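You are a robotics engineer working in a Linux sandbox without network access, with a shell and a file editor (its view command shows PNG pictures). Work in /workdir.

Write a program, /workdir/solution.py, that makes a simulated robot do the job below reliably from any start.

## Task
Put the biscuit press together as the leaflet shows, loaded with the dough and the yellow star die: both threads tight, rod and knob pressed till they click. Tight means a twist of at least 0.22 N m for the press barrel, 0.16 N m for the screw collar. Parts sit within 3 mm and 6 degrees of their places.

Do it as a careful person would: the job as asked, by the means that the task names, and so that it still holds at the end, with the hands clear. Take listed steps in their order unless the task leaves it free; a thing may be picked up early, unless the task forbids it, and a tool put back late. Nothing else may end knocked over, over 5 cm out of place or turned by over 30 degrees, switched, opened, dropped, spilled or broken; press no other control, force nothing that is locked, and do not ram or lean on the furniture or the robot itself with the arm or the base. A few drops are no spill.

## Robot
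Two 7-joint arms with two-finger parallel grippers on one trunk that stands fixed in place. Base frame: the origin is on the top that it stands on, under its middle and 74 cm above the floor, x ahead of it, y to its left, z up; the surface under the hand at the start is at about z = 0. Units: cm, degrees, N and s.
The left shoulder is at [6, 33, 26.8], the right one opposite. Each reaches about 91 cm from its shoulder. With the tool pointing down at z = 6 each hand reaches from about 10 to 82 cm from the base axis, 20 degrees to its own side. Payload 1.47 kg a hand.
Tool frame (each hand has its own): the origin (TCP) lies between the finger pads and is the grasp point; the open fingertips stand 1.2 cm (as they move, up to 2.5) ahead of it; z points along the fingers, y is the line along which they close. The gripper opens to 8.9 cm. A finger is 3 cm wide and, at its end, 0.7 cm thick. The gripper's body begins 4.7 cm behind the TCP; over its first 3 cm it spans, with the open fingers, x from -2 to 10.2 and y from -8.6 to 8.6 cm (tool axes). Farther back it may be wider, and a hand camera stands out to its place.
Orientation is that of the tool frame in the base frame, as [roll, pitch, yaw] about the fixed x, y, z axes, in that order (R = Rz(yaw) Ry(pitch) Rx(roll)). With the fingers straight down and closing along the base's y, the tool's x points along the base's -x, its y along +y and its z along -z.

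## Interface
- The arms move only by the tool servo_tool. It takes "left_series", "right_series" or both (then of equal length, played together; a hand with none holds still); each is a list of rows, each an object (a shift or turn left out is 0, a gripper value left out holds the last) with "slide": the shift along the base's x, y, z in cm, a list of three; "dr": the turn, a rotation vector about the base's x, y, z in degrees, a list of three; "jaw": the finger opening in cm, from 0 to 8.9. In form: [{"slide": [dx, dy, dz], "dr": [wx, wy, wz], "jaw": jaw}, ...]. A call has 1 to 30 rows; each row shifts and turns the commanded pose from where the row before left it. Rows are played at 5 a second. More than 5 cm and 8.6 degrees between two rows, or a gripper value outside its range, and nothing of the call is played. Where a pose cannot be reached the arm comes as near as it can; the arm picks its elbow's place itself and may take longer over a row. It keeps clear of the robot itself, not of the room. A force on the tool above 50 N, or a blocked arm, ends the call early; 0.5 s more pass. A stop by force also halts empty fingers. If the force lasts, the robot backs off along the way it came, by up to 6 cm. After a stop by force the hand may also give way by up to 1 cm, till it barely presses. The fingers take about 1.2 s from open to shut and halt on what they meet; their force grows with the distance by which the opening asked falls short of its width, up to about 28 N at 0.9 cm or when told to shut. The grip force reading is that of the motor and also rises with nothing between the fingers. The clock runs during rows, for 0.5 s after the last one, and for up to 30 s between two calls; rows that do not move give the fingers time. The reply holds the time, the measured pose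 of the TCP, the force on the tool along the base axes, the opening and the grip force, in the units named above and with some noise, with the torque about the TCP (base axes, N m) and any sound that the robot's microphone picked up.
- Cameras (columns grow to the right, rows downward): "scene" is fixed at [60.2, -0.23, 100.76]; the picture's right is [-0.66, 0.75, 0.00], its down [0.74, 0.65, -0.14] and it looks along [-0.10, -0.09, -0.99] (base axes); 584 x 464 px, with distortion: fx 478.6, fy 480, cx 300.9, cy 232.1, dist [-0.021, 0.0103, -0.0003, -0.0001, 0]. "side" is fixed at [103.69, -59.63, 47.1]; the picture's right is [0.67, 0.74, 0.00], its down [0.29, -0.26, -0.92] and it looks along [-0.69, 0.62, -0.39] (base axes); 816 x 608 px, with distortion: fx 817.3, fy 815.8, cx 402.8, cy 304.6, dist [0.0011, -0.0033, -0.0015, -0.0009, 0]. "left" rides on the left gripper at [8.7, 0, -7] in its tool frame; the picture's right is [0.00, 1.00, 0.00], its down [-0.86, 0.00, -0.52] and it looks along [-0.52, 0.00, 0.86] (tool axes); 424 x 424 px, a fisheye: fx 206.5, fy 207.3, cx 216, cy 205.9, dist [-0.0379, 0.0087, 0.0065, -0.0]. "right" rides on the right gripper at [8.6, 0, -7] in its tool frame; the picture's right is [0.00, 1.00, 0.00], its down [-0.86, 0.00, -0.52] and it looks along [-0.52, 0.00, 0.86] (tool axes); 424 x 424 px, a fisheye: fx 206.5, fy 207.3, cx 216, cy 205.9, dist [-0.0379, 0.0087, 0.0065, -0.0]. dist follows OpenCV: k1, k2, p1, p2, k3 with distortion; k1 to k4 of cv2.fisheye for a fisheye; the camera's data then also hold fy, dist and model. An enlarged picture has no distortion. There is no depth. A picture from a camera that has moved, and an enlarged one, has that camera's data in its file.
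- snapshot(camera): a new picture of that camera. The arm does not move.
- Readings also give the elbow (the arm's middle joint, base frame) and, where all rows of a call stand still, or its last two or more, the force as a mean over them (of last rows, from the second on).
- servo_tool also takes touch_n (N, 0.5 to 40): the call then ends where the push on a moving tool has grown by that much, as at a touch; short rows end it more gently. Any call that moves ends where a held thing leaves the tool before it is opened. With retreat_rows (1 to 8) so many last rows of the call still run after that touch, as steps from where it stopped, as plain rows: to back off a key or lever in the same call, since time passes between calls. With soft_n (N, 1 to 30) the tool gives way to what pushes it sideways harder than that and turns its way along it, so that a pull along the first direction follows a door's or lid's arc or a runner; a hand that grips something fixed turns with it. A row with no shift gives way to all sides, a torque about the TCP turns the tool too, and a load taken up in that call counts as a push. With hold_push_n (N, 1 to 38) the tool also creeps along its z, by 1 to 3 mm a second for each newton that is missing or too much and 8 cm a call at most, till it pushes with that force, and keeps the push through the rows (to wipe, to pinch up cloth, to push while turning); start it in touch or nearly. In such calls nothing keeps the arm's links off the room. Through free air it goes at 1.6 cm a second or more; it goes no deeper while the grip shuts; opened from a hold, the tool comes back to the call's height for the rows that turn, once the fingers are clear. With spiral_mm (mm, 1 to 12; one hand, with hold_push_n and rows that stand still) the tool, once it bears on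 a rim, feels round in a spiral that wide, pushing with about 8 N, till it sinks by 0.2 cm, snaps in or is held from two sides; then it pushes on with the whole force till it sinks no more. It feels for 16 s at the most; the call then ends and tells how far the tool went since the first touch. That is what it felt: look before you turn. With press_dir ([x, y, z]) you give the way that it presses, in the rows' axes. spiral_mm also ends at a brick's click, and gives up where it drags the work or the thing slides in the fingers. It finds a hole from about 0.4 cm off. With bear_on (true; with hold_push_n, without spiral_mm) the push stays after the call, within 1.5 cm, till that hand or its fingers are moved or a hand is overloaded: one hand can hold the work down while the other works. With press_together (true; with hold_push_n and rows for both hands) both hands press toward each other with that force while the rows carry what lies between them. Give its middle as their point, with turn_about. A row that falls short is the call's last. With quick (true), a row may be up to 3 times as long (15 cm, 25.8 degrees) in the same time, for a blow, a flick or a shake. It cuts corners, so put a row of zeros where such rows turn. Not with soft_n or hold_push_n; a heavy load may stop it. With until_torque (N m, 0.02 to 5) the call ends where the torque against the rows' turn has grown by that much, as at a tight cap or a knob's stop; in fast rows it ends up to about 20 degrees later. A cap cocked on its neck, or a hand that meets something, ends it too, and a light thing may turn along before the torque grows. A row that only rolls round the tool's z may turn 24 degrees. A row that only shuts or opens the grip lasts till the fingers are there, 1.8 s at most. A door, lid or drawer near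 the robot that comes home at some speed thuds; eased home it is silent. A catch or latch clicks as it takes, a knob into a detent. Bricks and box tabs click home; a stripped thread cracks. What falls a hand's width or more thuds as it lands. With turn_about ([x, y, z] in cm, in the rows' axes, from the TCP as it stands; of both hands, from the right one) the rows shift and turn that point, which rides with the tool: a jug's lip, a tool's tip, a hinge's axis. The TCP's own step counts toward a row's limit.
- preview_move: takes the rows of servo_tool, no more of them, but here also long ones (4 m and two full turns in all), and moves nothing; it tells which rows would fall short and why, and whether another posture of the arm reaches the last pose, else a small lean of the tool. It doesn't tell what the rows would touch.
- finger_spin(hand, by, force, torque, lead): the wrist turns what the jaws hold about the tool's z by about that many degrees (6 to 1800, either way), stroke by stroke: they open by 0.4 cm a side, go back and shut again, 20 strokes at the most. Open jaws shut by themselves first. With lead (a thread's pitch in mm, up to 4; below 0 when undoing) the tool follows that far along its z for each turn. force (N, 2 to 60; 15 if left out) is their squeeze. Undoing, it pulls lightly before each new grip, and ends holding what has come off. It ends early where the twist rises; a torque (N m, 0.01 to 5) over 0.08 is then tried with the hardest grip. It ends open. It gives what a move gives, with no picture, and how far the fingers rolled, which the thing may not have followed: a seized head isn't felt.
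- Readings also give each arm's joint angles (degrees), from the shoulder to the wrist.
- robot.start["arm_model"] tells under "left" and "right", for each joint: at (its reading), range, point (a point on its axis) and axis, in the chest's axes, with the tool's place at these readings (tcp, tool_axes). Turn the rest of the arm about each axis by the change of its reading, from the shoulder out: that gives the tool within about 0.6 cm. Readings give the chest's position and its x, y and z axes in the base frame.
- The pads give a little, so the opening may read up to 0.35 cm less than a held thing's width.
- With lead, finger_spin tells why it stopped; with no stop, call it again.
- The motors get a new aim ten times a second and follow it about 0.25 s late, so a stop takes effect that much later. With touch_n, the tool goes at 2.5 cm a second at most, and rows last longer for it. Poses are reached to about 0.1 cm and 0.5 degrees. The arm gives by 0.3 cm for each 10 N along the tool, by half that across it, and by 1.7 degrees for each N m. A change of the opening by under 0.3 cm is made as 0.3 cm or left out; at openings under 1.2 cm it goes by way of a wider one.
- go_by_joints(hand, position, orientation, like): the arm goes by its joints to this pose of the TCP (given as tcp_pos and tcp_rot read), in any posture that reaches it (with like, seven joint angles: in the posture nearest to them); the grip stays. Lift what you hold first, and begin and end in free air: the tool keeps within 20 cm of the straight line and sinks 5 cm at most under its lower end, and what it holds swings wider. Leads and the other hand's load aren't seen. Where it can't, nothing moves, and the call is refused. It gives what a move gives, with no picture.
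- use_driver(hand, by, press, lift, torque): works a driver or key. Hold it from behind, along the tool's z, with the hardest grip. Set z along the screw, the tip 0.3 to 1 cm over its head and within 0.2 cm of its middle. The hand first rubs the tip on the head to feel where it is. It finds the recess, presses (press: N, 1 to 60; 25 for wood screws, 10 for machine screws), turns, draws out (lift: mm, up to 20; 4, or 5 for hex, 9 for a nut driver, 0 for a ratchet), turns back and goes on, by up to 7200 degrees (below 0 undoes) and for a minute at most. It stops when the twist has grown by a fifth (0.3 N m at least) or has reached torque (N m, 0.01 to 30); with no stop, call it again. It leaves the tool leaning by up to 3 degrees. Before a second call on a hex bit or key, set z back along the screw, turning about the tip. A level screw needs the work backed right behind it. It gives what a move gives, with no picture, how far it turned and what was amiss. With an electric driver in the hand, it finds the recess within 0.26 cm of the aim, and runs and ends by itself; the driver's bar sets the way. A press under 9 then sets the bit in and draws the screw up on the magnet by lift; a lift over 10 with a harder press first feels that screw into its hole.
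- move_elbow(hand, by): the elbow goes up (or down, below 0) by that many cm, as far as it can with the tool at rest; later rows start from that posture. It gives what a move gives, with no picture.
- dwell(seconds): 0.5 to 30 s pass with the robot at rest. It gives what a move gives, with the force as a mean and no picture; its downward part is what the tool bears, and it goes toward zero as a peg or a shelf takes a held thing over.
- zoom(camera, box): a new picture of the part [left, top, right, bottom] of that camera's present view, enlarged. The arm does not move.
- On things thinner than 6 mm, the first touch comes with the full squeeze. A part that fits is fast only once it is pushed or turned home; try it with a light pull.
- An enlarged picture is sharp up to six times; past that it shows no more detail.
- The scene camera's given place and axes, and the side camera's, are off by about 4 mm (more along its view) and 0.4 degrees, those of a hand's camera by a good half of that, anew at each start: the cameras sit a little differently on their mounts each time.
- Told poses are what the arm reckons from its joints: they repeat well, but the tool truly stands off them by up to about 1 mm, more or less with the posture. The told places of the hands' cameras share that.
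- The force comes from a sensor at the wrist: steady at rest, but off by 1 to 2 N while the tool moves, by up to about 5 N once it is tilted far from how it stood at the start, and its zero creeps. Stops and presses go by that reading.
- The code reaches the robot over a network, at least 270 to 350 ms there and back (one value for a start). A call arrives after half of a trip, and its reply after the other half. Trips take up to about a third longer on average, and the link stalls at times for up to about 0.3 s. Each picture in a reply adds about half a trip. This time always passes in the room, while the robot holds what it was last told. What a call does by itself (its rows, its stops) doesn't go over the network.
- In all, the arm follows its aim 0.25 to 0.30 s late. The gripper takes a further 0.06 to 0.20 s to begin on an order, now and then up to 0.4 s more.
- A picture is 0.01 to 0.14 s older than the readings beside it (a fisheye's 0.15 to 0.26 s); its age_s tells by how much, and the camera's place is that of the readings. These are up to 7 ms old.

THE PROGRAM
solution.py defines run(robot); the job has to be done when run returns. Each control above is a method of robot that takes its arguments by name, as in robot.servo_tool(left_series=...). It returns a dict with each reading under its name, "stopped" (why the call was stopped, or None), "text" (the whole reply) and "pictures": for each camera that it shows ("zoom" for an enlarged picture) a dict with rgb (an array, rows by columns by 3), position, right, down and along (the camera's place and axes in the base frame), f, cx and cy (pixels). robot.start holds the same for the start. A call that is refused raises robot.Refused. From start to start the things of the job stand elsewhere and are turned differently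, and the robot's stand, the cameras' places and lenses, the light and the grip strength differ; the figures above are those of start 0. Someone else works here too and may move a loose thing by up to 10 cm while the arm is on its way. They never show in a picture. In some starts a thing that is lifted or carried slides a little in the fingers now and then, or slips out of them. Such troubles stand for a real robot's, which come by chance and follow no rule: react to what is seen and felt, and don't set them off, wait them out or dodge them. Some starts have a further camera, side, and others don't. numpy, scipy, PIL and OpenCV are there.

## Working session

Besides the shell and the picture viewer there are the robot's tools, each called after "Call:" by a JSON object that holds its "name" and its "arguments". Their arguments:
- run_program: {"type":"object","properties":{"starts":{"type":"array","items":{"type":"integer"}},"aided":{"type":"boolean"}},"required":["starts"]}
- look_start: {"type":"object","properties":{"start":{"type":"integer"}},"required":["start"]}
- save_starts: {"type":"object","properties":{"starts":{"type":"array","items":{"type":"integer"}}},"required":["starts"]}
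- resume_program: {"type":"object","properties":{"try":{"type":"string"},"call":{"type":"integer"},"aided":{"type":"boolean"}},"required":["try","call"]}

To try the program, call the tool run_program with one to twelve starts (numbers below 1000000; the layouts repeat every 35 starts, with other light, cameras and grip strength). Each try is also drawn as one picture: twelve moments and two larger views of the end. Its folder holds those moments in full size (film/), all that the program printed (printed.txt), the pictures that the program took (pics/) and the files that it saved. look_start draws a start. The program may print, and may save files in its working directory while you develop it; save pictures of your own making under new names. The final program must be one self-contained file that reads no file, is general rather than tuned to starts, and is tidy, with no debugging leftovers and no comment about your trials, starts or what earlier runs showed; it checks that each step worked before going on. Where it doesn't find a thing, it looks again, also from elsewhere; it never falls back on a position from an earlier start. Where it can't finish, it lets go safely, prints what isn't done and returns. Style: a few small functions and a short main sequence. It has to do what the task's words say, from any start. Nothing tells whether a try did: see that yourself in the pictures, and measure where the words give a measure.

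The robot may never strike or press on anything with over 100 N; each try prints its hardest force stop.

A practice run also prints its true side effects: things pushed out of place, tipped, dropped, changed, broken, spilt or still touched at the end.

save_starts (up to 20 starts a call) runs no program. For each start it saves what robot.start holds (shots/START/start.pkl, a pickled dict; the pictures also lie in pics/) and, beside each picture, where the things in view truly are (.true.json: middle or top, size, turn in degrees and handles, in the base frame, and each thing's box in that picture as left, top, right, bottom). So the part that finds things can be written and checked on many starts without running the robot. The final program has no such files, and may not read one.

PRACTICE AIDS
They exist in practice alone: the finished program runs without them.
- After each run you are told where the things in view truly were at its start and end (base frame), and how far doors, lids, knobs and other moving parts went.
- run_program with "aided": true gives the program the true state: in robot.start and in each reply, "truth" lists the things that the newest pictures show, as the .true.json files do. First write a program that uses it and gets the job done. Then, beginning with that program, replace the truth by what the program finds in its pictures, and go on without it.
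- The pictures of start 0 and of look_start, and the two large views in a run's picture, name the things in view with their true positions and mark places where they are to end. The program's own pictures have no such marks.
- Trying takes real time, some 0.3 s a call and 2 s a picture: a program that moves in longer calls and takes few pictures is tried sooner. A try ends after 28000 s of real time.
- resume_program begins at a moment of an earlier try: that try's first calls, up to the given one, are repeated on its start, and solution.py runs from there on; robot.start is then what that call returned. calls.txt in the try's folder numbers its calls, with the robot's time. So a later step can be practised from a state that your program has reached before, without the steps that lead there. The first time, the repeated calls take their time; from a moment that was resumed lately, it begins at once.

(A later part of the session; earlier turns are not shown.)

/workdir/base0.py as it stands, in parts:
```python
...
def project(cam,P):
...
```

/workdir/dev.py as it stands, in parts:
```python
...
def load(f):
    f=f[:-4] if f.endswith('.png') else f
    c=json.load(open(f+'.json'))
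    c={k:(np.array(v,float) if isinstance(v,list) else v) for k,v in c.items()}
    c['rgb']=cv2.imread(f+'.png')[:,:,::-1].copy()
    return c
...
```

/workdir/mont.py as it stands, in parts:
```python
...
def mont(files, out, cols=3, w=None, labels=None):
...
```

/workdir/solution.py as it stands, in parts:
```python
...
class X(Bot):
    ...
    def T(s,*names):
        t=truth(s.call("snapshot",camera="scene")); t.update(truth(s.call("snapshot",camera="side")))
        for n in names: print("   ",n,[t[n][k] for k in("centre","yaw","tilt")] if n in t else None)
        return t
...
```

```bash
cd /workdir; cat exp0.py; cat dev.py mont.py; cat solution.py | tail -80
```

```text
np.set_printoptions(precision=2,suppress=True,linewidth=170)
SG={"left":1,"right":-1}
def tip(w): return np.sqrt(5.47**2-(w/2-.95)**2)-3.0
class X(Bot):
    def __init__(s,robot):
        super().__init__(robot); s.arm={h:Arm(ST,h) for h in SG}
    def go(s,h,p,R):
        q=s.arm[h].posture(np.array(p,float),R)
        r=s.call("go_by_joints",hand=h,position=[float(a) for a in p],orientation=list(Rot.from_matrix(R).as_euler("xyz",degrees=True)),like=list(q))
        pass
    def T(s,*names):
        t=truth(s.call("snapshot",camera="scene")); t.update(truth(s.call("snapshot",camera="side")))
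        for n in names: print("   ",n,[t[n][k] for k in("centre","yaw","tilt")] if n in t else None)
        return t
    def grip(s,h,j): r=s.call("servo_tool",**{h+"_series":[{"jaw":j}]}); brief(r,h); return r
    def rel(s,h,d,**k):
        r=s.move(h,s.pose(h)[0]+d,**k); brief(r,h); return r
    def look(s,P,t=4): s.zoom("side",P,t)
def hvec(az): return np.array([np.cos(np.radians(az)),np.sin(np.radians(az)),0])
def side_pose(c,az,pitch,z,out=1.3):
    d=hvec(az); return np.array([c[0],c[1],z])+out*d,frame(-d*np.cos(np.radians(pitch))-[0,0,np.sin(np.radians(pitch))],[0,0,1])
def gol(b,h,p,R,q0):
    q=b.arm[h].ik(np.array(p,float),R,q0,.5)
    r=b.call("go_by_joints",hand=h,position=[float(a) for a in p],orientation=list(Rot.from_matrix(R).as_euler("xyz",degrees=True)),like=list(q))
    pass
def show(b,r,*n):
    t=truth(b.call("snapshot",camera="side")); print(r["time"],r["left_tcp_pos"],r["left_ft_force"],r["left_moment"][2],r["right_moment"][2],bool(r["stopped"]),[(t[k]["centre"],t[k]["yaw"],t[k]["tilt"]) for k in n if k in t],[l for l in r["text"].split("\n") if "sound" in l or "click" in l or "crack" in l])
def over(b,h,part,target,dz,z):
    c=b.T()[target]["centre"]; b.move(h,[c[0],c[1],z])
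    for i in range(2):
        T=b.T(); d=np.array(T[target]["centre"])-T[part]["centre"]; b.move(h,b.pose(h)[0]+d*[1,1,i]+[0,0,dz*i])
    return np.array(T[target]["centre"])*[1,1,0]
def jaw(b,h,j): return b.call("servo_tool",**{h+"_series":[{"jaw":j}]})
def up(b,h,d): return b.move(h,b.pose(h)[0]+[0,0,d])
def said(r): return [l[:150] for l in r["text"].split("\n") if not l.startswith(("left_","right_","chest","time:")) and "joints allow" not in l]
import json,cv2,numpy as np,glob,pickle
def load(f):
    f=f[:-4] if f.endswith('.png') else f
    c=json.load(open(f+'.json'))
    c={k:(np.array(v,float) if isinstance(v,list) else v) for k,v in c.items()}
    c['rgb']=cv2.imread(f+'.png')[:,:,::-1].copy()
    return c
def truth_of(s):
    d={}
    for f in glob.glob(f'shots/{s}/pics/*.true.json'):
        for t in json.load(open(f))['things']: d[t['name']]=t
    return d
def start_of(s): return pickle.load(open(f'shots/{s}/start.pkl','rb'))
import sys, cv2, numpy as np
def mont(files, out, cols=3, w=None, labels=None):
    ims=[cv2.imread(f) if isinstance(f,str) else f for f in files]
    if w is None: w=max(i.shape[1] for i in ims)
    ims=[cv2.resize(i,(w,int(i.shape[0]*w/i.shape[1])),interpolation=cv2.INTER_AREA if i.shape[1]>w else cv2.INTER_CUBIC) for i in ims]
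    h=max(i.shape[0] for i in ims)
    rows=(len(ims)+cols-1)//cols
    M=np.zeros((rows*h,cols*w,3),np.uint8)
    for k,i in enumerate(ims):
        i=i.copy()
        t=labels[k] if labels else (files[k].split('/')[-1][:-4] if isinstance(files[k],str) else str(k))
        cv2.putText(i,t,(3,14),0,0.5,(0,0,0),3);cv2.putText(i,t,(3,14),0,0.5,(0,255,255),1)
        M[k//cols*h:k//cols*h+i.shape[0],k%cols*w:k%cols*w+w]=i
    cv2.imwrite(out,M)
if __name__=="__main__":
    mont(sys.argv[4:],sys.argv[1],int(sys.argv[2]),int(sys.argv[3]))
    rho,az=np.hypot(*eye[:2]),np.arctan2(eye[1],eye[0])
    for i,((r0,z0),(r1,z1)) in enumerate(zip(prof[:-1],prof[1:])):
        if z1-z0>0.2:
            c=(r0+(r1-r0)/(z1-z0)*(eye[2]-z0))/rho
            if abs(c)<1:
                n=max(2,int((z1-z0)/step)); u=(np.arange(n)+.5)/n
                for a in(az+np.arccos(c),az-np.arccos(c)):
                    A=np.array([r0*np.cos(a),r0*np.sin(a),z0]);B=np.array([r1*np.cos(a),r1*np.sin(a),z1])
                    P.append(A+u[:,None]*(B-A));T.append(np.tile(unit(B-A),(n,1))); I+=[100+i]*n
    P,T=np.vstack(P),np.vstack(T); v=~hits_solid(prof,P,eye)
    return P[v],T[v],np.array(I)[v]
np.set_printoptions(precision=2,suppress=True,linewidth=170)
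SG={"left":1,"right":-1}
def tip(w): return np.sqrt(5.47**2-(w/2-.95)**2)-3.0
class X(Bot):
    def __init__(s,robot):
        super().__init__(robot); s.arm={h:Arm(robot.start,h) for h in SG}
    def go(s,h,p,R):
        q=s.arm[h].posture(np.array(p,float),R)
        r=s.call("go_by_joints",hand=h,position=[float(a) for a in p],orientation=list(Rot.from_matrix(R).as_euler("xyz",degrees=True)),like=list(q))
        pass
    def T(s,*names):
        t=truth(s.call("snapshot",camera="scene")); t.update(truth(s.call("snapshot",camera="side")))
        for n in names: print("   ",n,[t[n][k] for k in("centre","yaw","tilt")] if n in t else None)
        return t
    def grip(s,h,j): r=s.call("servo_tool",**{h+"_series":[{"jaw":j}]}); brief(r,h); return r
    def rel(s,h,d,**k):
        r=s.move(h,s.pose(h)[0]+d,**k); brief(r,h); return r
    def look(s,P,t=4): s.zoom("side",P,t)
def hvec(az): return np.array([np.cos(np.radians(az)),np.sin(np.radians(az)),0])
def side_pose(c,az,pitch,z,out=1.3):
    d=hvec(az); return np.array([c[0],c[1],z])+out*d,frame(-d*np.cos(np.radians(pitch))-[0,0,np.sin(np.radians(pitch))],[0,0,1])
def gol(b,h,p,R,q0):
    q=b.arm[h].ik(np.array(p,float),R,q0,.5)
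    r=b.call("go_by_joints",hand=h,position=[float(a) for a in p],orientation=list(Rot.from_matrix(R).as_euler("xyz",degrees=True)),like=list(q))
    pass
def show(b,r,*n):
    t=truth(b.call("snapshot",camera="side")); print(r["time"],r["left_tcp_pos"],r["left_ft_force"],r["left_moment"][2],r["right_moment"][2],bool(r["stopped"]),[(t[k]["centre"],t[k]["yaw"],t[k]["tilt"]) for k in n if k in t],[l for l in r["text"].split("\n") if "sound" in l or "click" in l or "crack" in l])
def over(b,h,part,target,dz,z):
    c=b.T()[target]["centre"]; b.move(h,[c[0],c[1],z])
    for i in range(2):
        T=b.T(); d=np.array(T[target]["centre"])-T[part]["centre"]; b.move(h,b.pose(h)[0]+d*[1,1,i]+[0,0,dz*i])
    return np.array(T[target]["centre"])*[1,1,0]
def jaw(b,h,j): return b.call("servo_tool",**{h+"_series":[{"jaw":j}]})
def up(b,h,d): return b.move(h,b.pose(h)[0]+[0,0,d])
def said(r): return [l[:150] for l in r["text"].split("\n") if not l.startswith(("left_","right_","chest","time:")) and "joints allow" not in l]
import json
def handcam(b,h):
    c=dict(b.r.start["pictures"][h]); s=b.r.start
    p0=np.array(s[h+"_tcp_pos"]); R0=Rot.from_euler("xyz",s[h+"_tcp_rot"],degrees=True).as_matrix(); p,R=b.pose(h); Q=R@R0.T
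    c["position"]=p+Q@(c["position"]-p0)
    for k in("right","down","along"): c[k]=Q@c[k]
    return c
def zoom(b,c,P,rad):
    cam=handcam(b,c) if c in SG else b.cams[c]; H,W=cam["rgb"].shape[:2]
    u=project(cam,P); w=max(W/12,cam["f"]*rad/np.linalg.norm(P-cam["position"])*W/H); hh=w*H/W
    u=np.clip(u,[w,hh],[W-w,H-hh])
    r=b.call("zoom",camera=c,box=[float(u[0]-w),float(u[1]-hh),float(u[0]+w),float(u[1]+hh)]); return r
def run(robot):
    b=X(robot); D=[]; T=truth(robot.start)
    def keep(kind,name,r,c="zoom"):
        T.update(truth(r)); D.append(dict(kind=kind,name=name,pic=r["pictures"][c],truth=dict(T),read={k:v for k,v in r.items() if k.startswith(("left","right"))},last={k:v for k,v in b.last.items() if k.startswith(("left","right"))}))
    for h in SG: b.go(h,[35,38*SG[h],32],down(180))
    keep("scene","all",b.call("snapshot",camera="scene"),"scene")
    names=["press foot ring","star die","press barrel","chilled dough log","piston","plunger rod","screw collar","long spring","palm knob"]
    for n in names: keep("scenezoom",n,zoom(b,"scene",np.array(T[n]["centre"]),8))
    for h in SG:
        for j in(7,2):
            b.move(h,jaw=j,extra=6); p,R=b.pose(h); keep("fingers",h,zoom(b,h,p+R[:,2],5.5))
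        b.move(h,jaw=8.9)
    for n in names:
        h="right" if names.index(n)<4 else "left"
        if n=="piston": b.go("right",[35,-38,32],down(180))
        c=np.array(T[n]["centre"]); z=max(c[2]+12,15)
        for i,yaw in enumerate((140,220)):
            if i==0: b.go(h,[c[0],c[1],z+3],down(yaw))
            b.move(h,[c[0],c[1],z],down(yaw)); keep("close",n,zoom(b,h,c,7.5 if n in("press barrel","plunger rod") else 5.5))
        if n in("press foot ring","star die","screw collar"): keep("fish",n,b.call("snapshot",camera=h),h)
    for d in D: d["pic"]["rgb"]=cv2.imencode(".png",d["pic"]["rgb"])[1]
    pickle.dump(D,open("survey.pkl","wb"))
```

```bash
cd /workdir; cat >> dev.py <<'E'
def survey(s):
    D=pickle.load(open(f'runs/012_start{s}/survey.pkl','rb'))
    for d in D: d['pic']['rgb']=cv2.imdecode(d['pic']['rgb'],1)
    return D
SURV=[0,1,2,4,6,8,9,12,13,16,18,19]
E
python3 - <<'E'
from dev import *
from mont import mont
D=survey(0)
for d in D[:13]: print(d['kind'],d['name'],d['pic']['rgb'].shape,{k:(np.round(v,2) if not isinstance(v,str) else v) for k,v in d['pic'].items() if k not in('rgb','right','down','along')})
print(D[0]['truth'])
mont([survey(s)[0]['pic']['rgb'][:,:,::-1] for s in SURV],'v/a.png',3,584,[str(s) for s in SURV])
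mont([d['pic']['rgb'][:,:,::-1] for d in D[1:]],'v/b.png',7,270,[d['kind']+d['name'] for d in D[1:]])
E
```

```text
scene all (464, 584, 3) {'position': array([ 60.2 ,  -0.23, 100.76]), 'f': np.float64(478.6), 'cx': np.float64(300.9), 'cy': np.float64(232.1), 'fy': np.float64(480.0), 'dist': array([-0.02,  0.01, -0.  , -0.  ,  0.  ]), 'model': 'radial', 'age_s': np.float64(0.05)}
scenezoom press foot ring (462, 584, 3) {'position': array([ 60.2 ,  -0.23, 100.76]), 'f': np.float64(2869.1), 'cx': np.float64(216.0), 'cy': np.float64(362.7), 'age_s': np.float64(0.09)}
scenezoom star die (462, 584, 3) {'position': array([ 60.2 ,  -0.23, 100.76]), 'f': np.float64(2862.9), 'cx': np.float64(701.7), 'cy': np.float64(563.4), 'age_s': np.float64(0.11)}
scenezoom press barrel (462, 584, 3) {'position': array([ 60.2 ,  -0.23, 100.76]), 'f': np.float64(2859.8), 'cx': np.float64(144.3), 'cy': np.float64(742.2), 'age_s': np.float64(0.08)}
scenezoom chilled dough log (462, 584, 3) {'position': array([ 60.2 ,  -0.23, 100.76]), 'f': np.float64(2853.6), 'cx': np.float64(733.8), 'cy': np.float64(893.1), 'age_s': np.float64(0.09)}
scenezoom piston (462, 584, 3) {'position': array([ 60.2 ,  -0.23, 100.76]), 'f': np.float64(2844.4), 'cx': np.float64(13.1), 'cy': np.float64(-159.6), 'age_s': np.float64(0.05)}
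scenezoom plunger rod (462, 584, 3) {'position': array([ 60.2 ,  -0.23, 100.76]), 'f': np.float64(2850.3), 'cx': np.float64(-637.4), 'cy': np.float64(-88.4), 'age_s': np.float64(0.05)}
scenezoom screw collar (462, 584, 3) {'position': array([ 60.2 ,  -0.23, 100.76]), 'f': np.float64(2847.5), 'cx': np.float64(-380.0), 'cy': np.float64(-237.4), 'age_s': np.float64(0.05)}
scenezoom long spring (462, 584, 3) {'position': array([ 60.2 ,  -0.23, 100.76]), 'f': np.float64(2852.7), 'cx': np.float64(-628.5), 'cy': np.float64(181.8), 'age_s': np.float64(0.1)}
scenezoom palm knob (462, 584, 3) {'position': array([ 60.2 ,  -0.23, 100.76]), 'f': np.float64(2844.4), 'cx': np.float64(-651.1), 'cy': np.float64(-338.5), 'age_s': np.float64(0.08)}
fingers left (424, 424, 3) {'position': array([43.61, 38.14, 39.11]), 'f': np.float64(322.7), 'cx': np.float64(207.2), 'cy': np.float64(77.0), 'age_s': np.float64(0.21)}
fingers left (424, 424, 3) {'position': array([43.61, 38.14, 39.11]), 'f': np.float64(322.7), 'cx': np.float64(207.2), 'cy': np.float64(77.0), 'age_s': np.float64(0.23)}
fingers right (424, 424, 3) {'position': array([ 43.52, -38.05,  39.03]), 'f': np.float64(318.3), 'cx': np.float64(213.9), 'cy': np.float64(80.5), 'age_s': np.float64(0.2)}
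{'press foot ring': {'name': 'press foot ring', 'centre': [44.5, -10.5, 1.7], 'size': [7.2, 7.2, 3.4], 'yaw': 113.0, 'tilt': 0, 'foot_top_z': [0.0, 3.4]}, 'star die': {'name': 'star die', 'centre': [50.5, -28.0, 2.4], 'size': [5.0, 5.0, 0.7], 'yaw': 90.0, 'tilt': 0, 'foot_top_z': [2.0, 2.7]}, 'chilled dough log': {'name': 'chilled dough log', 'centre': [42.6, -36.5, 4.1], 'size': [4.1, 4.1, 6.2], 'yaw': 41.0, 'tilt': 0, 'foot_top_z': [1.0, 7.2]}, 'piston': {'name': 'piston', 'centre': [53.7, 6.7, 2.8], 'size': [4.3, 4.3, 3.6], 'yaw': -23.0, 'tilt': 0, 'foot_top_z': [1.0, 4.6]}, 'long spring': {'name': 'long spring', 'centre': [29.6, 16.0, 1.0], 'size': [2.0, 1.9, 5.6], 'yaw': -99.0, 'tilt': 90, 'foot_top_z': [-0.3, 2.3]}, 'press barrel': {'name': 'press barrel', 'centre': [32.8, -17.4, 3.2], 'size': [5.0, 5.0, 10.5], 'yaw': 138.0, 'tilt': 98, 'foot_top_z': [-0.9, 7.2]}, 'plunger rod': {'name': 'plunger rod', 'centre': [38.0, 21.0, 6.3], 'size': [1.0, 1.0, 10.5], 'yaw': 90.0, 'tilt': 0, 'foot_top_z': [1.0, 11.5]}, 'screw collar': {'name': 'screw collar', 'centre': [46.8, 18.5, 2.3], 'size': [5.8, 5.7, 2.5], 'yaw': -82.0, 'tilt': 0, 'foot_top_z': [1.0, 3.5]}, 'palm knob': {'name': 'palm knob', 'centre': [43.2, 27.8, 1.6], 'size': [4.0, 4.0, 3.2], 'yaw': 94.0, 'tilt': 0, 'foot_top_z': [0.0, 3.2]}, 'flower die': {'name': 'flower die', 'centre': [54.5, -22.0, 2.4], 'size': [5.0, 5.0, 0.7], 'yaw': 90.0, 'tilt': 0, 'foot_top_z': [2.0, 2.7]}, 'die board': {'name': 'die board', 'centre': [46.0, -28.0, 1.0], 'size': [19.0, 25.0, 2.0], 'yaw': 90.0, 'tilt': 0, 'foot_top_z': [0.0, 2.0]}, 'plunger board': {'name': 'plunger board', 'centre': [46.0, 16.0, 1.7], 'size': [19.0, 25.0, 3.4], 'yaw': 90.0, 'tilt': 0, 'foot_top_z': [0.0, 3.4]}, 'biscuit press leaflet': {'name': 'biscuit press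 leaflet', 'centre': [20.0, -6.0, 13.3], 'size': [42.0, 19.3, 26.5], 'yaw': 90.0, 'tilt': 0, 'foot_top_z': [0.0, 26.5]}, 'heart die': {'name': 'heart die', 'centre': [54.5, -34.0, 2.4], 'size': [5.0, 5.0, 0.7], 'yaw': 90.0, 'tilt': 0, 'foot_top_z': [2.0, 2.7]}}
```

View /workdir/v/a.png

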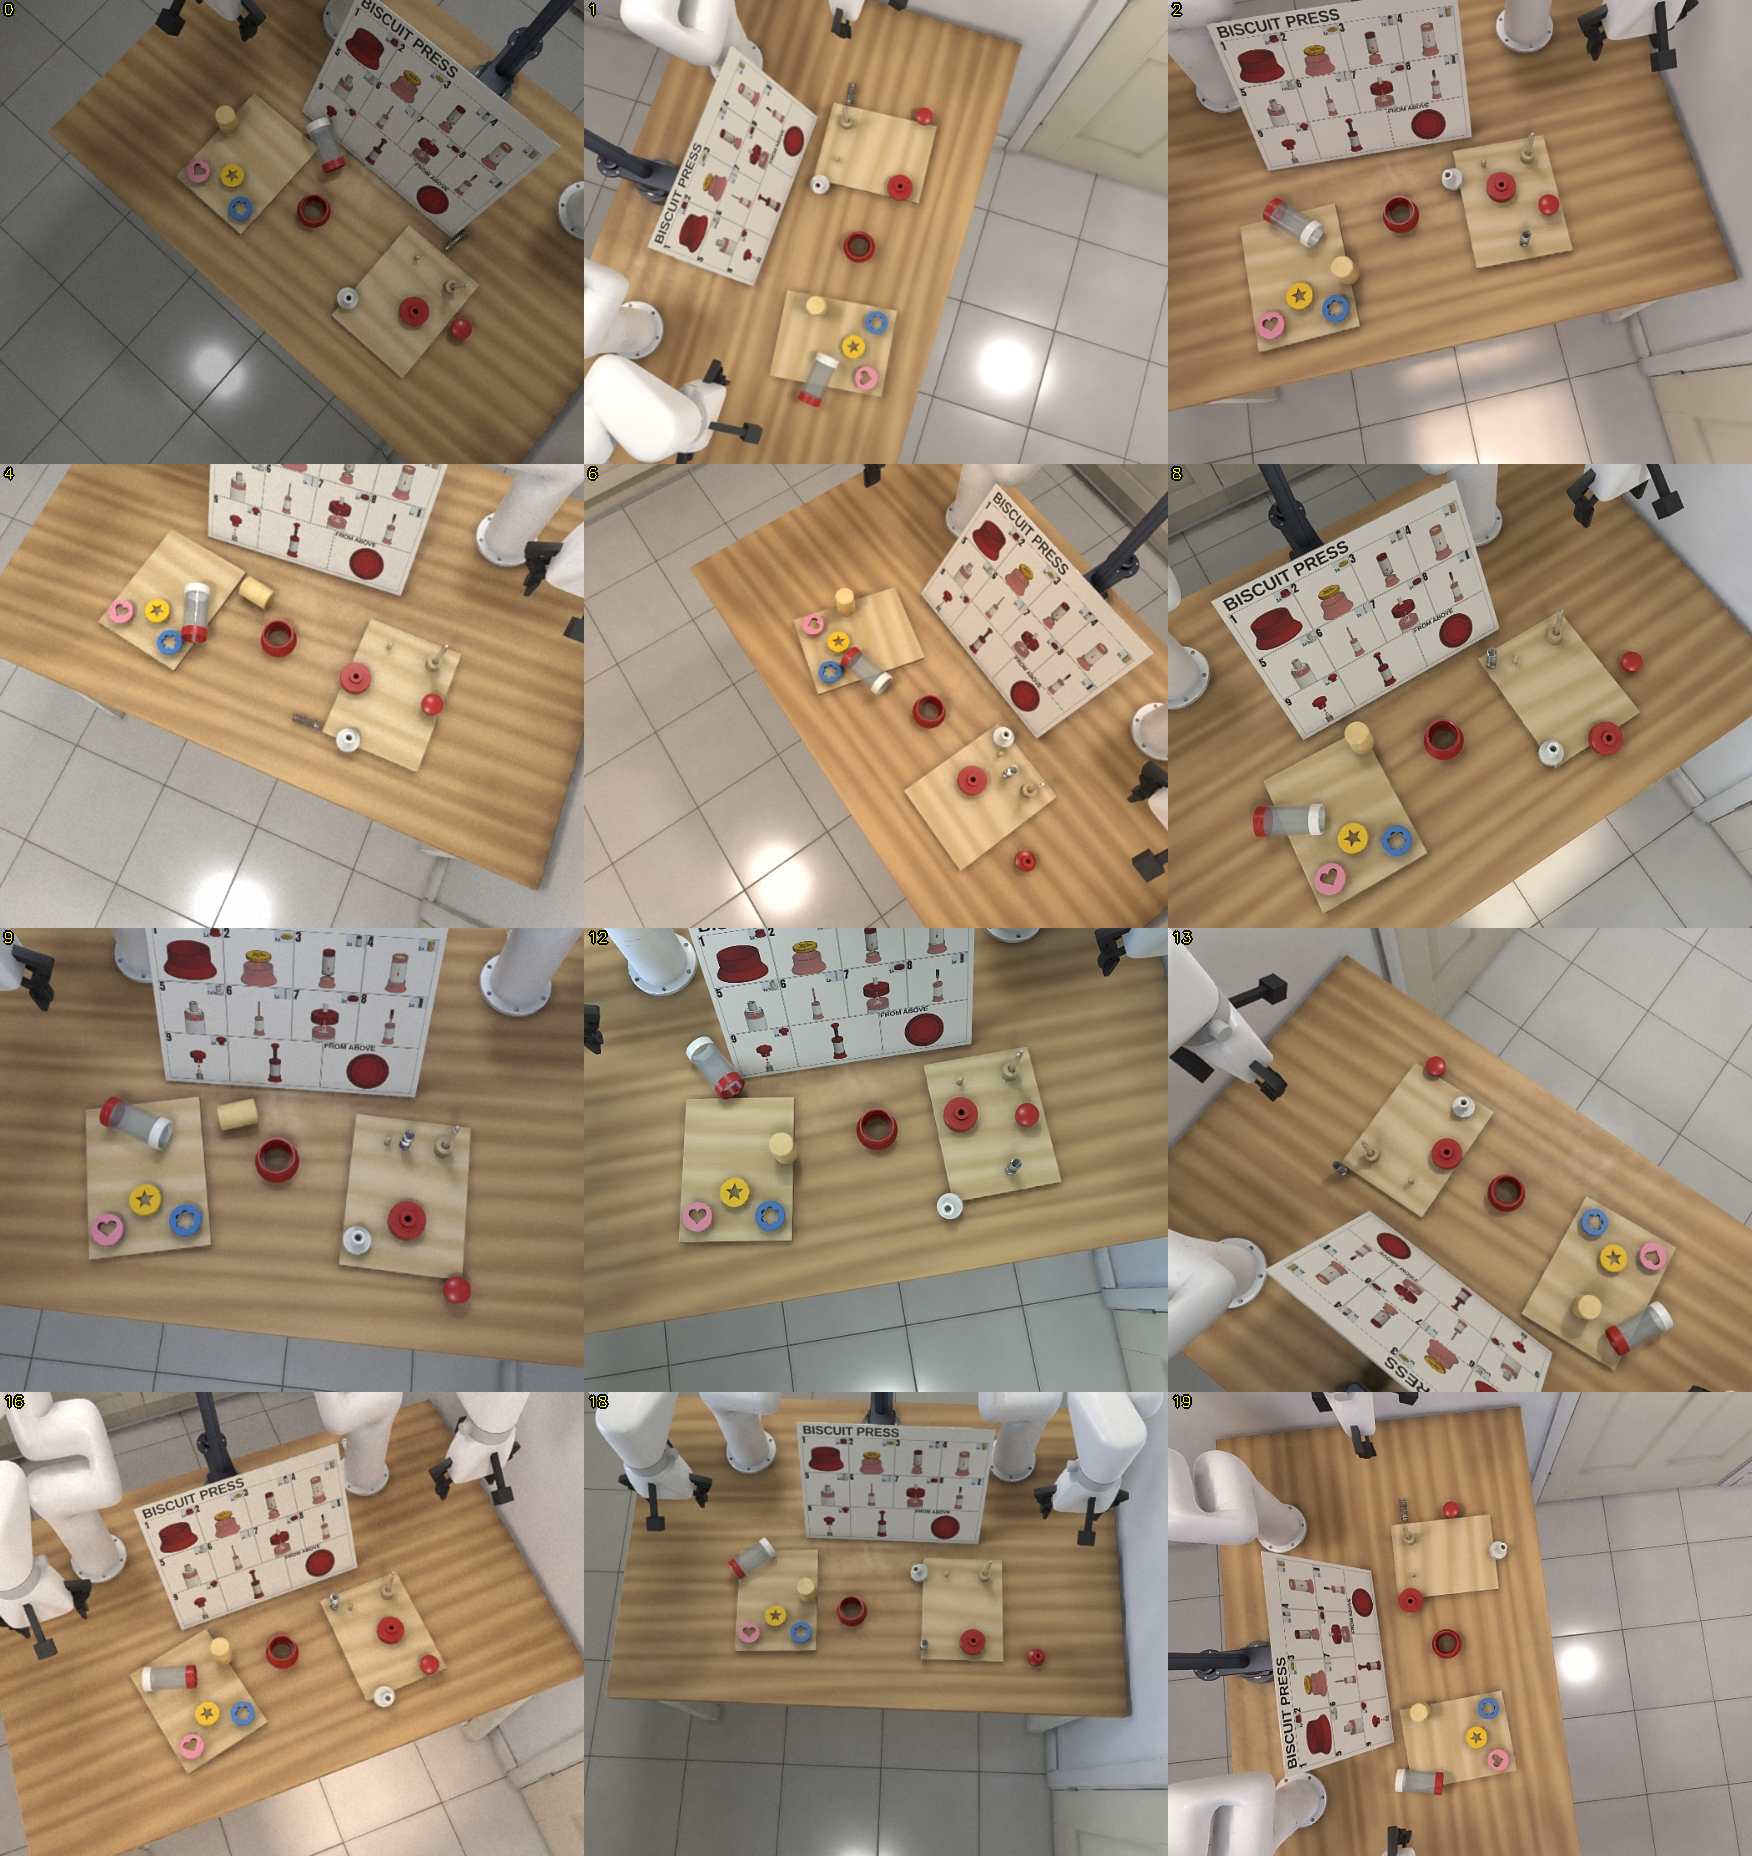

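View /workdir/v/b.png

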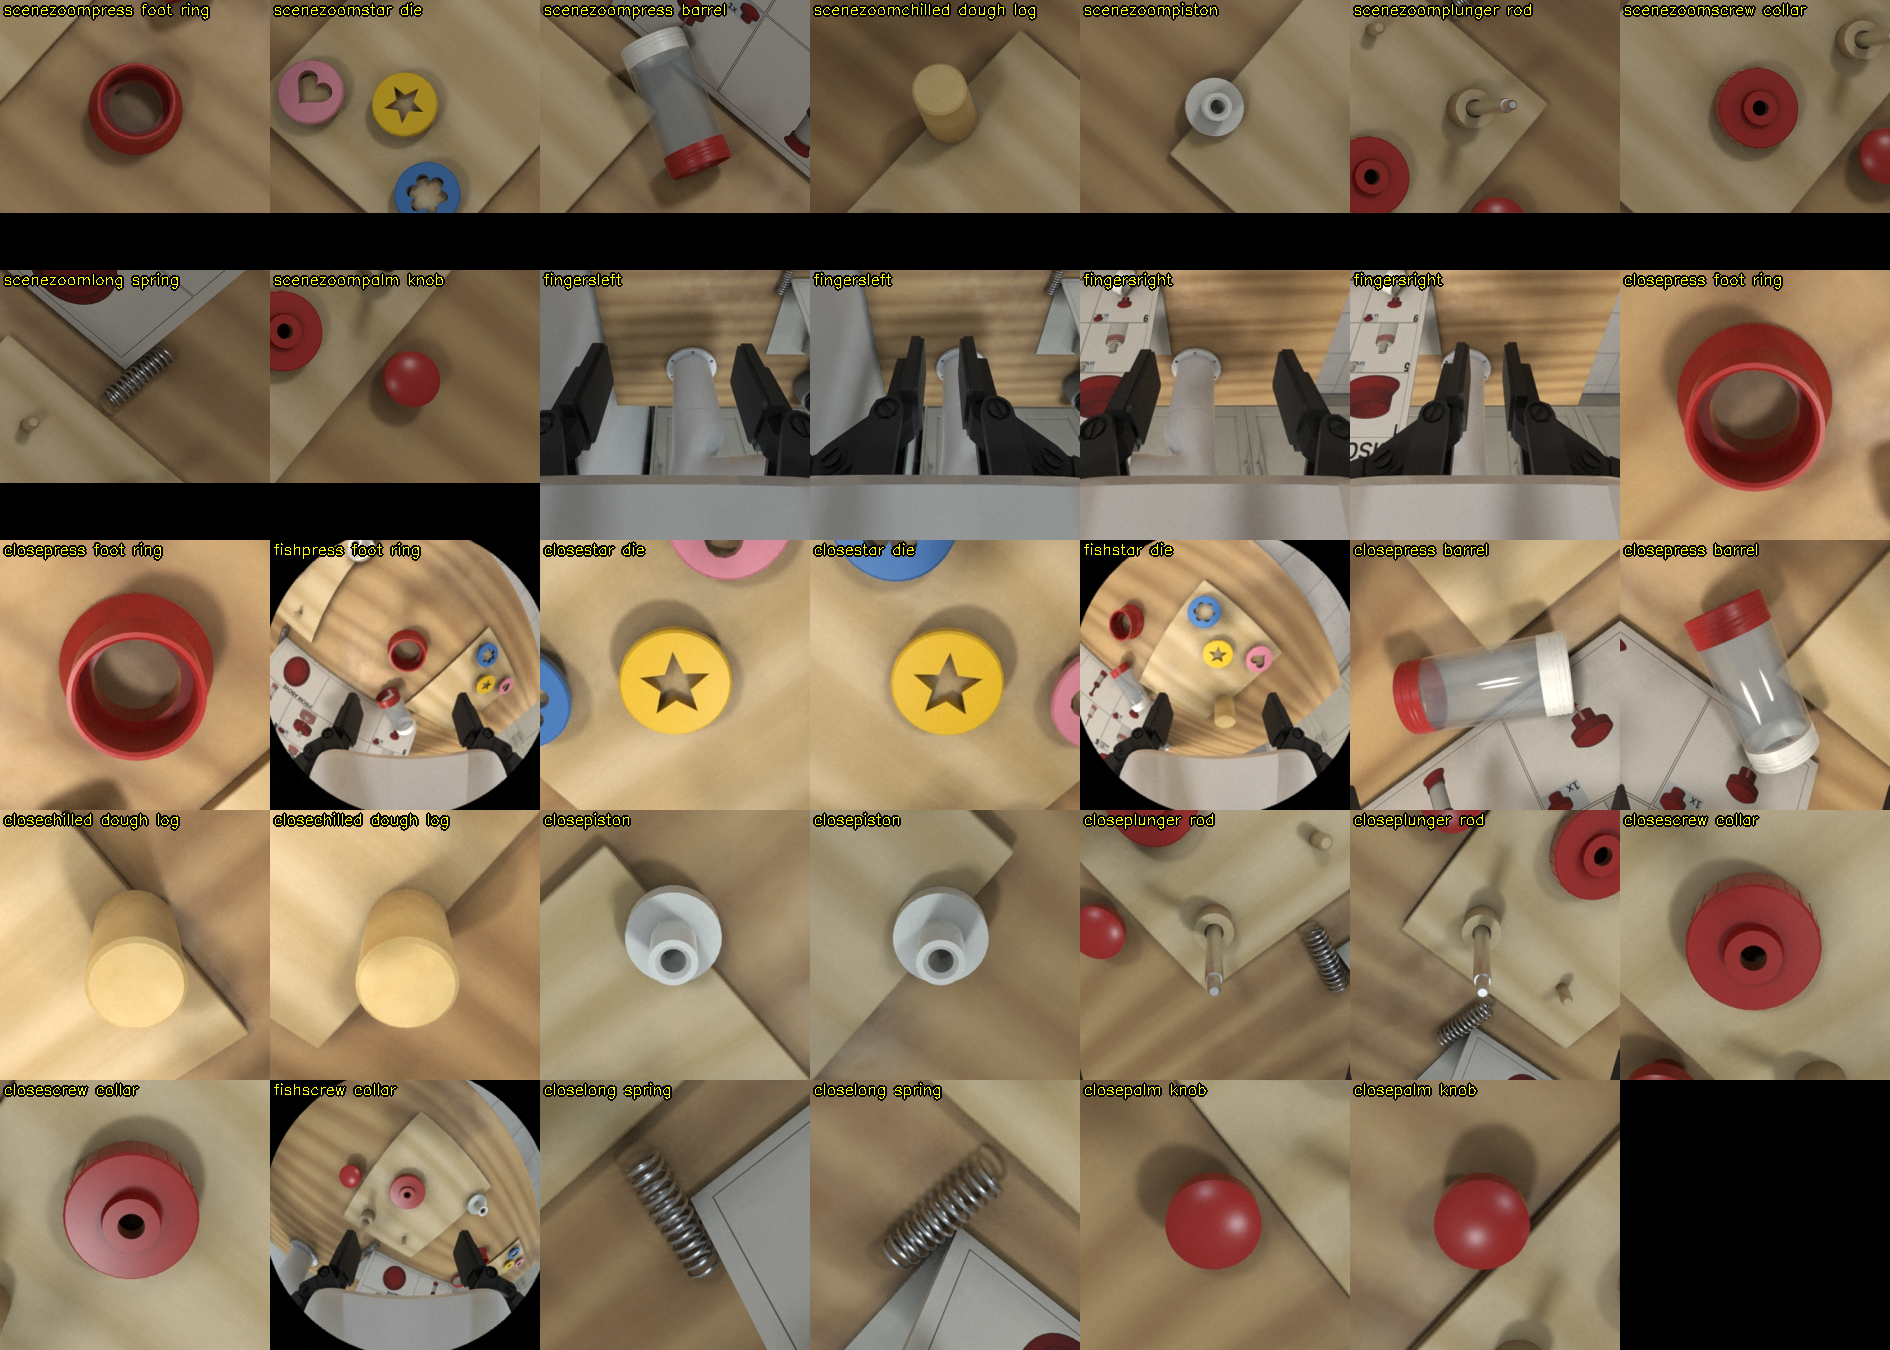

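```bash
cd /workdir; python3 - <<'E'
from dev import *
from mont import mont
exec(open('base0.py').read())
ims=[];lab=[]
for n in ['long spring','plunger rod','chilled dough log']:
  for kind in ('scenezoom','close'):
    for s in SURV:
        d=[d for d in survey(s) if d['kind']==kind and d['name']==n][0]
        im=d['pic']['rgb'][:,:,::-1]; H,W=im.shape[:2]; m=(150 if kind=='scenezoom' else 170)
        ims.append(im[H//2-m:H//2+m,W//2-m:W//2+m]); lab.append(str(s))
mont(ims,'v/a.png',12,160,lab)
import matplotlib
E
python3 -c "import matplotlib; print(matplotlib.__version__)"; python3 -c "import numba" ; python3 -c "import torch"
```

```text
Traceback (most recent call last):
  File "<stdin>", line 12, in <module>
ModuleNotFoundError: No module named 'matplotlib'
Traceback (most recent call last):
  File "<string>", line 1, in <module>
    import matplotlib; print(matplotlib.__version__)
    ^^^^^^^^^^^^^^^^^
ModuleNotFoundError: No module named 'matplotlib'
Traceback (most recent call last):
  File "<string>", line 1, in <module>
    import numba
ModuleNotFoundError: No module named 'numba'
Traceback (most recent call last):
  File "<string>", line 1, in <module>
    import torch
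ModuleNotFoundError: No module named 'torch'
```

View /workdir/v/a.png

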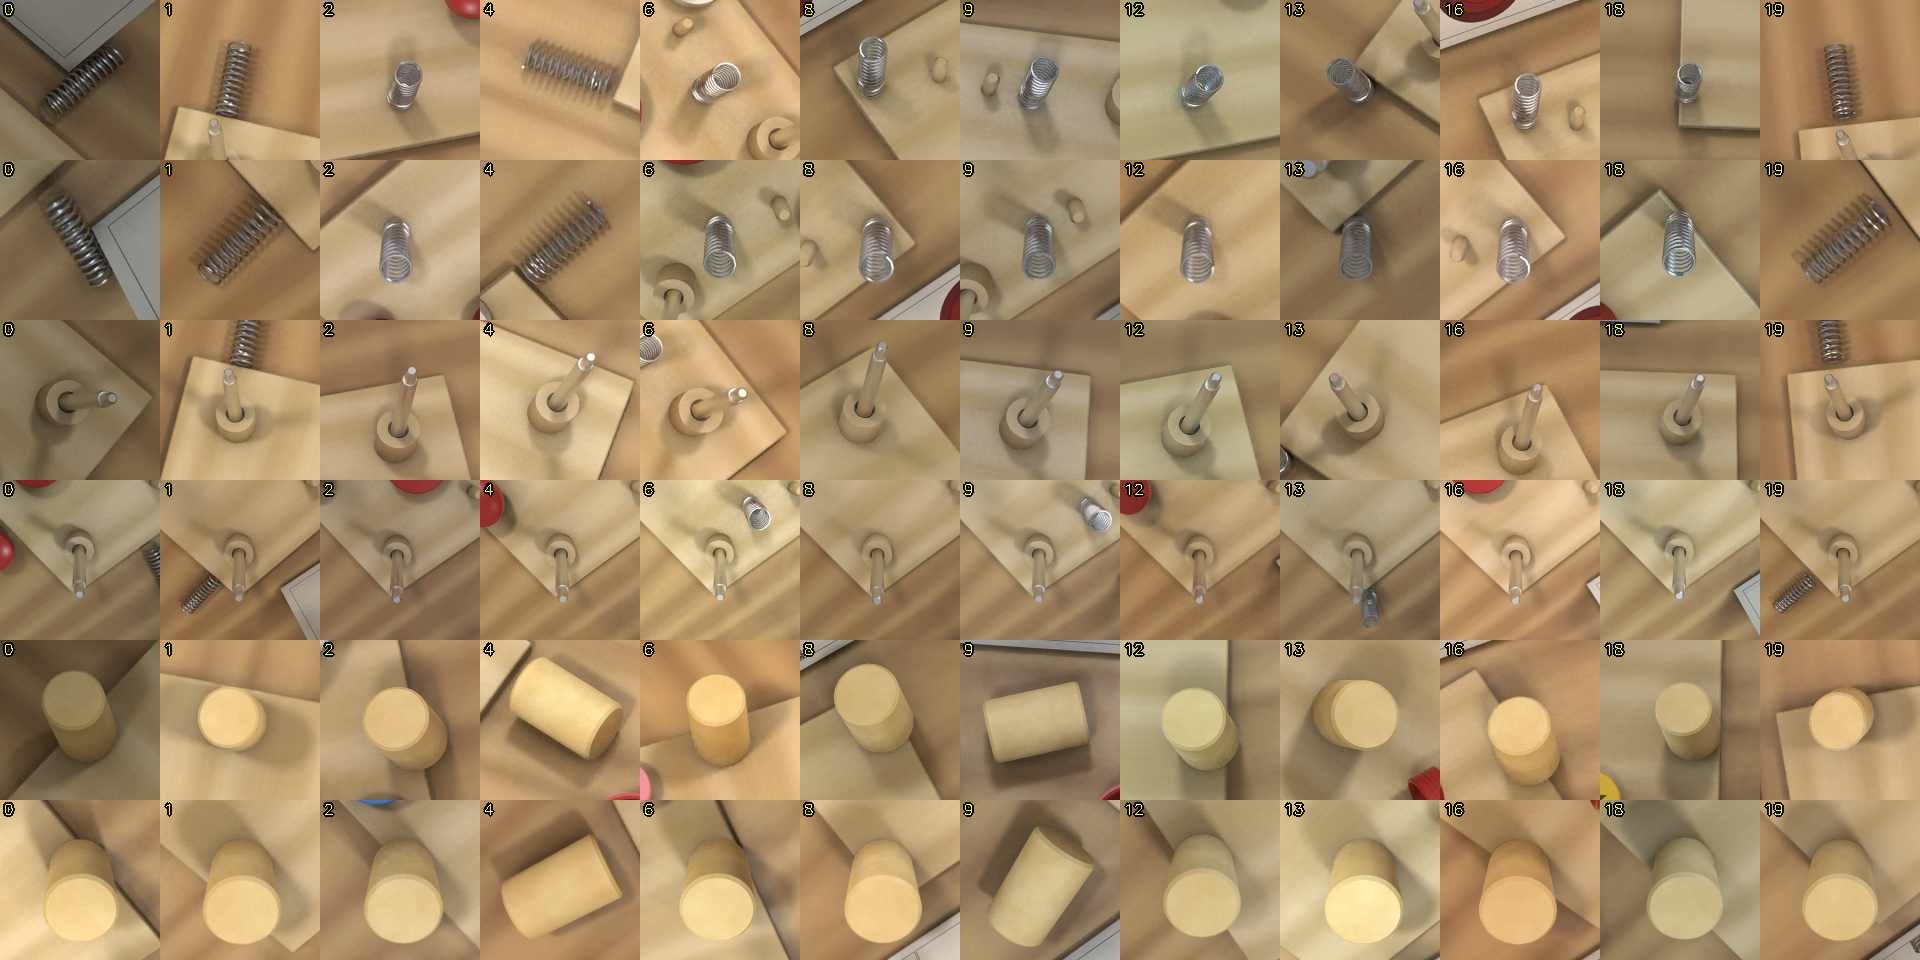

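```bash
cd /workdir; cat > /tmp/c.py <<'E'
from dev import *
exec(open('base0.py').read())
np.set_printoptions(precision=2,suppress=True,linewidth=200)
def chroma(rgb):
    l=np.log(cv2.GaussianBlur(rgb.astype(np.float32),(0,0),.8)+4); return np.dstack([l[...,0]-l[...,1],l[...,2]-l[...,1],l[...,1]])
def at(C,cam,P):
    u=project(cam,np.atleast_2d(P)).round().astype(int); return np.median(C[u[:,1].clip(0,C.shape[0]-1),u[:,0].clip(0,C.shape[1]-1)],0)
def circ(c,r,z): a=np.linspace(0,6.28,30); return np.c_[c[0]+r*np.cos(a),c[1]+r*np.sin(a),0*a+z]
for s in SURV:
    D=survey(s); cam=D[0]['pic']; T=D[0]['truth']; C=chroma(cam['rgb'])
    g=np.mgrid[32:60:1.,-50:50:1.].reshape(2,-1).T; ref=at(C,cam,np.c_[g,0*g[:,0]])
    g=np.mgrid[32:60:1.,-3:3:1.].reshape(2,-1).T+[0,T['press foot ring']['centre'][1]]; tab=at(C,cam,np.c_[g,0*g[:,0]])
    o={'tab':tab}
    for n,k,r,dz in(('plunger board','board',6,-2.4),('chilled dough log','dough',.8,0),('star die','die',2,0),('screw collar','collar',2,-.7),('piston','piston',1.6,-2.4),('flower die','blue',2.1,0),('heart die','pink',2.1,0)):
        z=T[n]['foot_top_z'][1]+dz
        o[k]=at(C,cam,circ(T[n]['centre'],r,z))
    c=T['biscuit press leaflet']['centre']; o['leaf']=at(C,cam,[[c[0]+6,c[1]+y,7] for y in range(-18,18)])
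    print(s,ref,' '.join(k+str(v-ref) for k,v in o.items()))
print()
for s in SURV:
    D=survey(s)
    for d in D:
        if d['kind']=='fish' and d['name']!='star die':
            C=chroma(d['pic']['rgb']); print(s,np.median(C[100:260,120:300].reshape(-1,3),0),end=' ')
    for d in D:
        if d['kind']=='close' and d['name'] in('star die','screw collar'):
            C=chroma(d['pic']['rgb']); print(np.median(C.reshape(-1,3),0),end=' ')
    print()
E
PYTHONPATH=. python3 /tmp/c.py
```

```text
Traceback (most recent call last):
  File "/tmp/c.py", line 1, in <module>
    from dev import *
  File "/workdir/dev.py", line 1, in <module>
    import json,cv2,numpy as np,glob,pickle
ModuleNotFoundError: No module named 'cv2'
```

```bash
cd /workdir; echo $PYTHONPATH; python3 - < /tmp/c.py
```

```text
0 [ 0.19 -0.33  4.64] tab[ 0.02  0.01 -0.1 ] board[-0.06  0.08  0.22] dough[-0.06 -0.04  0.25] die[ 0.   -0.85  0.24] collar[ 0.91  0.27 -0.97] piston[-0.18  0.29  0.32] blue[-0.61  0.7  -0.2 ] pink[ 0.22  0.41 -0.14] leaf[-0.15  0.27  0.19]
1 [ 0.22 -0.36  5.01] tab[ 0.02  0.   -0.04] board[-0.07  0.06  0.21] dough[-0.06 -0.01  0.34] die[-0.01 -0.67  0.24] collar[ 0.9   0.25 -0.94] piston[-0.18  0.29  0.32] blue[-0.4   0.57 -0.14] pink[ 0.16  0.36 -0.01] leaf[-0.16  0.28  0.31]
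2 [ 0.23 -0.32  4.9 ] tab[ 0.01  0.02 -0.04] board[-0.08  0.08  0.2 ] dough[-0.07 -0.02  0.37] die[-0.   -0.71  0.26] collar[ 0.66  0.28 -0.69] piston[-0.16  0.25  0.15] blue[-0.37  0.52 -0.14] pink[0.2  0.39 0.01] leaf[-0.16  0.27  0.27]
4 [ 0.2  -0.32  5.09] tab[ 0.01  0.01 -0.03] board[-0.06  0.07  0.17] dough[-0.08 -0.02  0.34] die[-0.01 -0.85  0.15] collar[ 0.53  0.28 -0.56] piston[-0.17  0.26  0.21] blue[-0.43  0.59 -0.2 ] pink[ 0.19  0.33 -0.04] leaf[-0.16  0.26  0.29]
6 [ 0.25 -0.38  5.02] tab[ 0.01  0.02 -0.02] board[-0.07  0.09  0.17] dough[-0.08 -0.02  0.37] die[ 0.   -0.82  0.25] collar[ 0.62  0.29 -0.65] piston[-0.18  0.29  0.34] blue[-0.56  0.67 -0.18] pink[0.21 0.39 0.01] leaf[-0.15  0.26  0.28]
8 [ 0.2  -0.35  4.88] tab[ 0.02 -0.   -0.06] board[-0.07  0.06  0.22] dough[-0.06 -0.01  0.34] die[-0.01 -0.61  0.2 ] collar[ 0.77  0.25 -0.8 ] piston[-0.17  0.28  0.03] blue[-0.26  0.42 -0.12] pink[ 0.18  0.28 -0.02] leaf[-0.17  0.28  0.35]
9 [ 0.16 -0.25  4.86] tab[ 0.01  0.02 -0.  ] board[-0.07  0.08  0.19] dough[-0.06 -0.02  0.39] die[ 0.   -0.87  0.28] collar[ 0.84  0.28 -0.86] piston[-0.18  0.28  0.35] blue[-0.57  0.66 -0.13] pink[ 0.23  0.41 -0.03] leaf[-0.16  0.25  0.33]
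12 [ 0.12 -0.29  4.94] tab[ 0.02  0.   -0.03] board[-0.06  0.07  0.11] dough[-0.06 -0.02  0.38] die[ 0.01 -0.77  0.26] collar[ 0.75  0.25 -0.79] piston[-0.18  0.28  0.43] blue[-0.46  0.58 -0.13] pink[ 0.22  0.4  -0.  ] leaf[-0.16  0.28  0.25]
13 [ 0.19 -0.32  4.91] tab[ 0.01  0.01 -0.03] board[-0.06  0.07  0.18] dough[-0.06 -0.02  0.33] die[-0.   -0.66  0.23] collar[ 0.82  0.26 -0.86] piston[-0.16  0.26  0.14] blue[-0.34  0.5  -0.03] pink[0.15 0.32 0.05] leaf[-0.16  0.25  0.32]
16 [ 0.24 -0.36  4.98] tab[ 0.01  0.01 -0.05] board[-0.07  0.09  0.17] dough[-0.08  0.01  0.33] die[-0.03 -0.25  0.13] collar[ 0.76  0.18 -0.85] piston[-0.14  0.2   0.13] blue[-0.14  0.19  0.03] pink[0.07 0.22 0.07] leaf[-0.16  0.27  0.29]
18 [ 0.18 -0.3   4.83] tab[ 0.02  0.   -0.06] board[-0.06  0.07  0.23] dough[-0.05 -0.02  0.36] die[-0.   -0.6   0.26] collar[ 0.81  0.24 -0.86] piston[-0.16  0.25  0.17] blue[-0.43  0.58 -0.09] pink[0.19 0.35 0.02] leaf[-0.16  0.28  0.22]
19 [ 0.24 -0.34  4.94] tab[ 0.02 -0.01 -0.04] board[-0.07  0.05  0.23] dough[-0.07 -0.02  0.35] die[-0.01 -0.76  0.27] collar[ 0.87  0.27 -0.98] piston[-0.17  0.26  0.32] blue[-0.53  0.63 -0.14] pink[0.18 0.38 0.03] leaf[-0.16  0.27  0.24]

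0 [ 0.2  -0.31  5.06] 0 [ 0.09 -0.21  5.07] [ 0.15 -0.3   5.15] [ 0.15 -0.3   5.11] [ 0.09 -0.22  4.99] [ 0.08 -0.2   5.06] 
1 [ 0.22 -0.34  4.96] 1 [ 0.23 -0.33  4.99] [ 0.16 -0.3   5.13] [ 0.16 -0.31  5.06] [ 0.23 -0.33  4.9 ] [ 0.24 -0.33  4.89] 
2 [ 0.2  -0.29  4.8 ] 2 [ 0.14 -0.21  5.06] [ 0.13 -0.26  5.06] [ 0.13 -0.27  5.07] [ 0.14 -0.21  5.1 ] [ 0.14 -0.2   5.08] 
4 [ 0.24 -0.35  4.96] 4 [ 0.16 -0.28  5.06] [ 0.18 -0.3   5.07] [ 0.18 -0.31  5.1 ] [ 0.16 -0.27  4.97] [ 0.17 -0.26  5.07] 
6 [ 0.2  -0.32  4.88] 6 [ 0.11 -0.26  5.22] [ 0.15 -0.29  5.02] [ 0.15 -0.3   5.06] [ 0.11 -0.26  5.25] [ 0.11 -0.25  5.11] 
8 [ 0.24 -0.35  4.89] 8 [ 0.19 -0.31  5.03] [ 0.16 -0.31  5.13] [ 0.16 -0.31  5.19] [ 0.22 -0.32  4.84] [ 0.22 -0.32  4.96] 
9 [ 0.16 -0.27  4.85] 9 [ 0.11 -0.21  5.16] [ 0.1  -0.24  5.03] [ 0.1  -0.24  4.98] [ 0.11 -0.21  5.01] [ 0.11 -0.2   5.19] 
12 [ 0.18 -0.3   4.96] 12 [ 0.18 -0.29  4.97] [ 0.12 -0.28  4.96] [ 0.12 -0.28  4.98] [ 0.18 -0.29  5.09] [ 0.18 -0.29  5.02] 
13 [ 0.16 -0.29  4.96] 13 [ 0.11 -0.23  5.01] [ 0.1  -0.26  5.19] [ 0.1  -0.27  5.22] [ 0.12 -0.23  4.97] [ 0.12 -0.22  5.  ] 
16 [ 0.28 -0.38  4.89] 16 [ 0.17 -0.25  5.26] [ 0.22 -0.34  5.09] [ 0.22 -0.34  5.03] [ 0.17 -0.24  5.16] [ 0.17 -0.23  5.18] 
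18 [ 0.15 -0.28  4.81] 18 [ 0.09 -0.24  5.04] [ 0.08 -0.26  4.96] [ 0.08 -0.26  5.  ] [ 0.1  -0.25  5.1 ] [ 0.09 -0.23  5.17] 
19 [ 0.23 -0.33  4.9 ] 19 [ 0.23 -0.32  4.83] [ 0.16 -0.3   5.05] [ 0.16 -0.3   5.01] [ 0.24 -0.33  4.68] [ 0.23 -0.33  4.74] 
```

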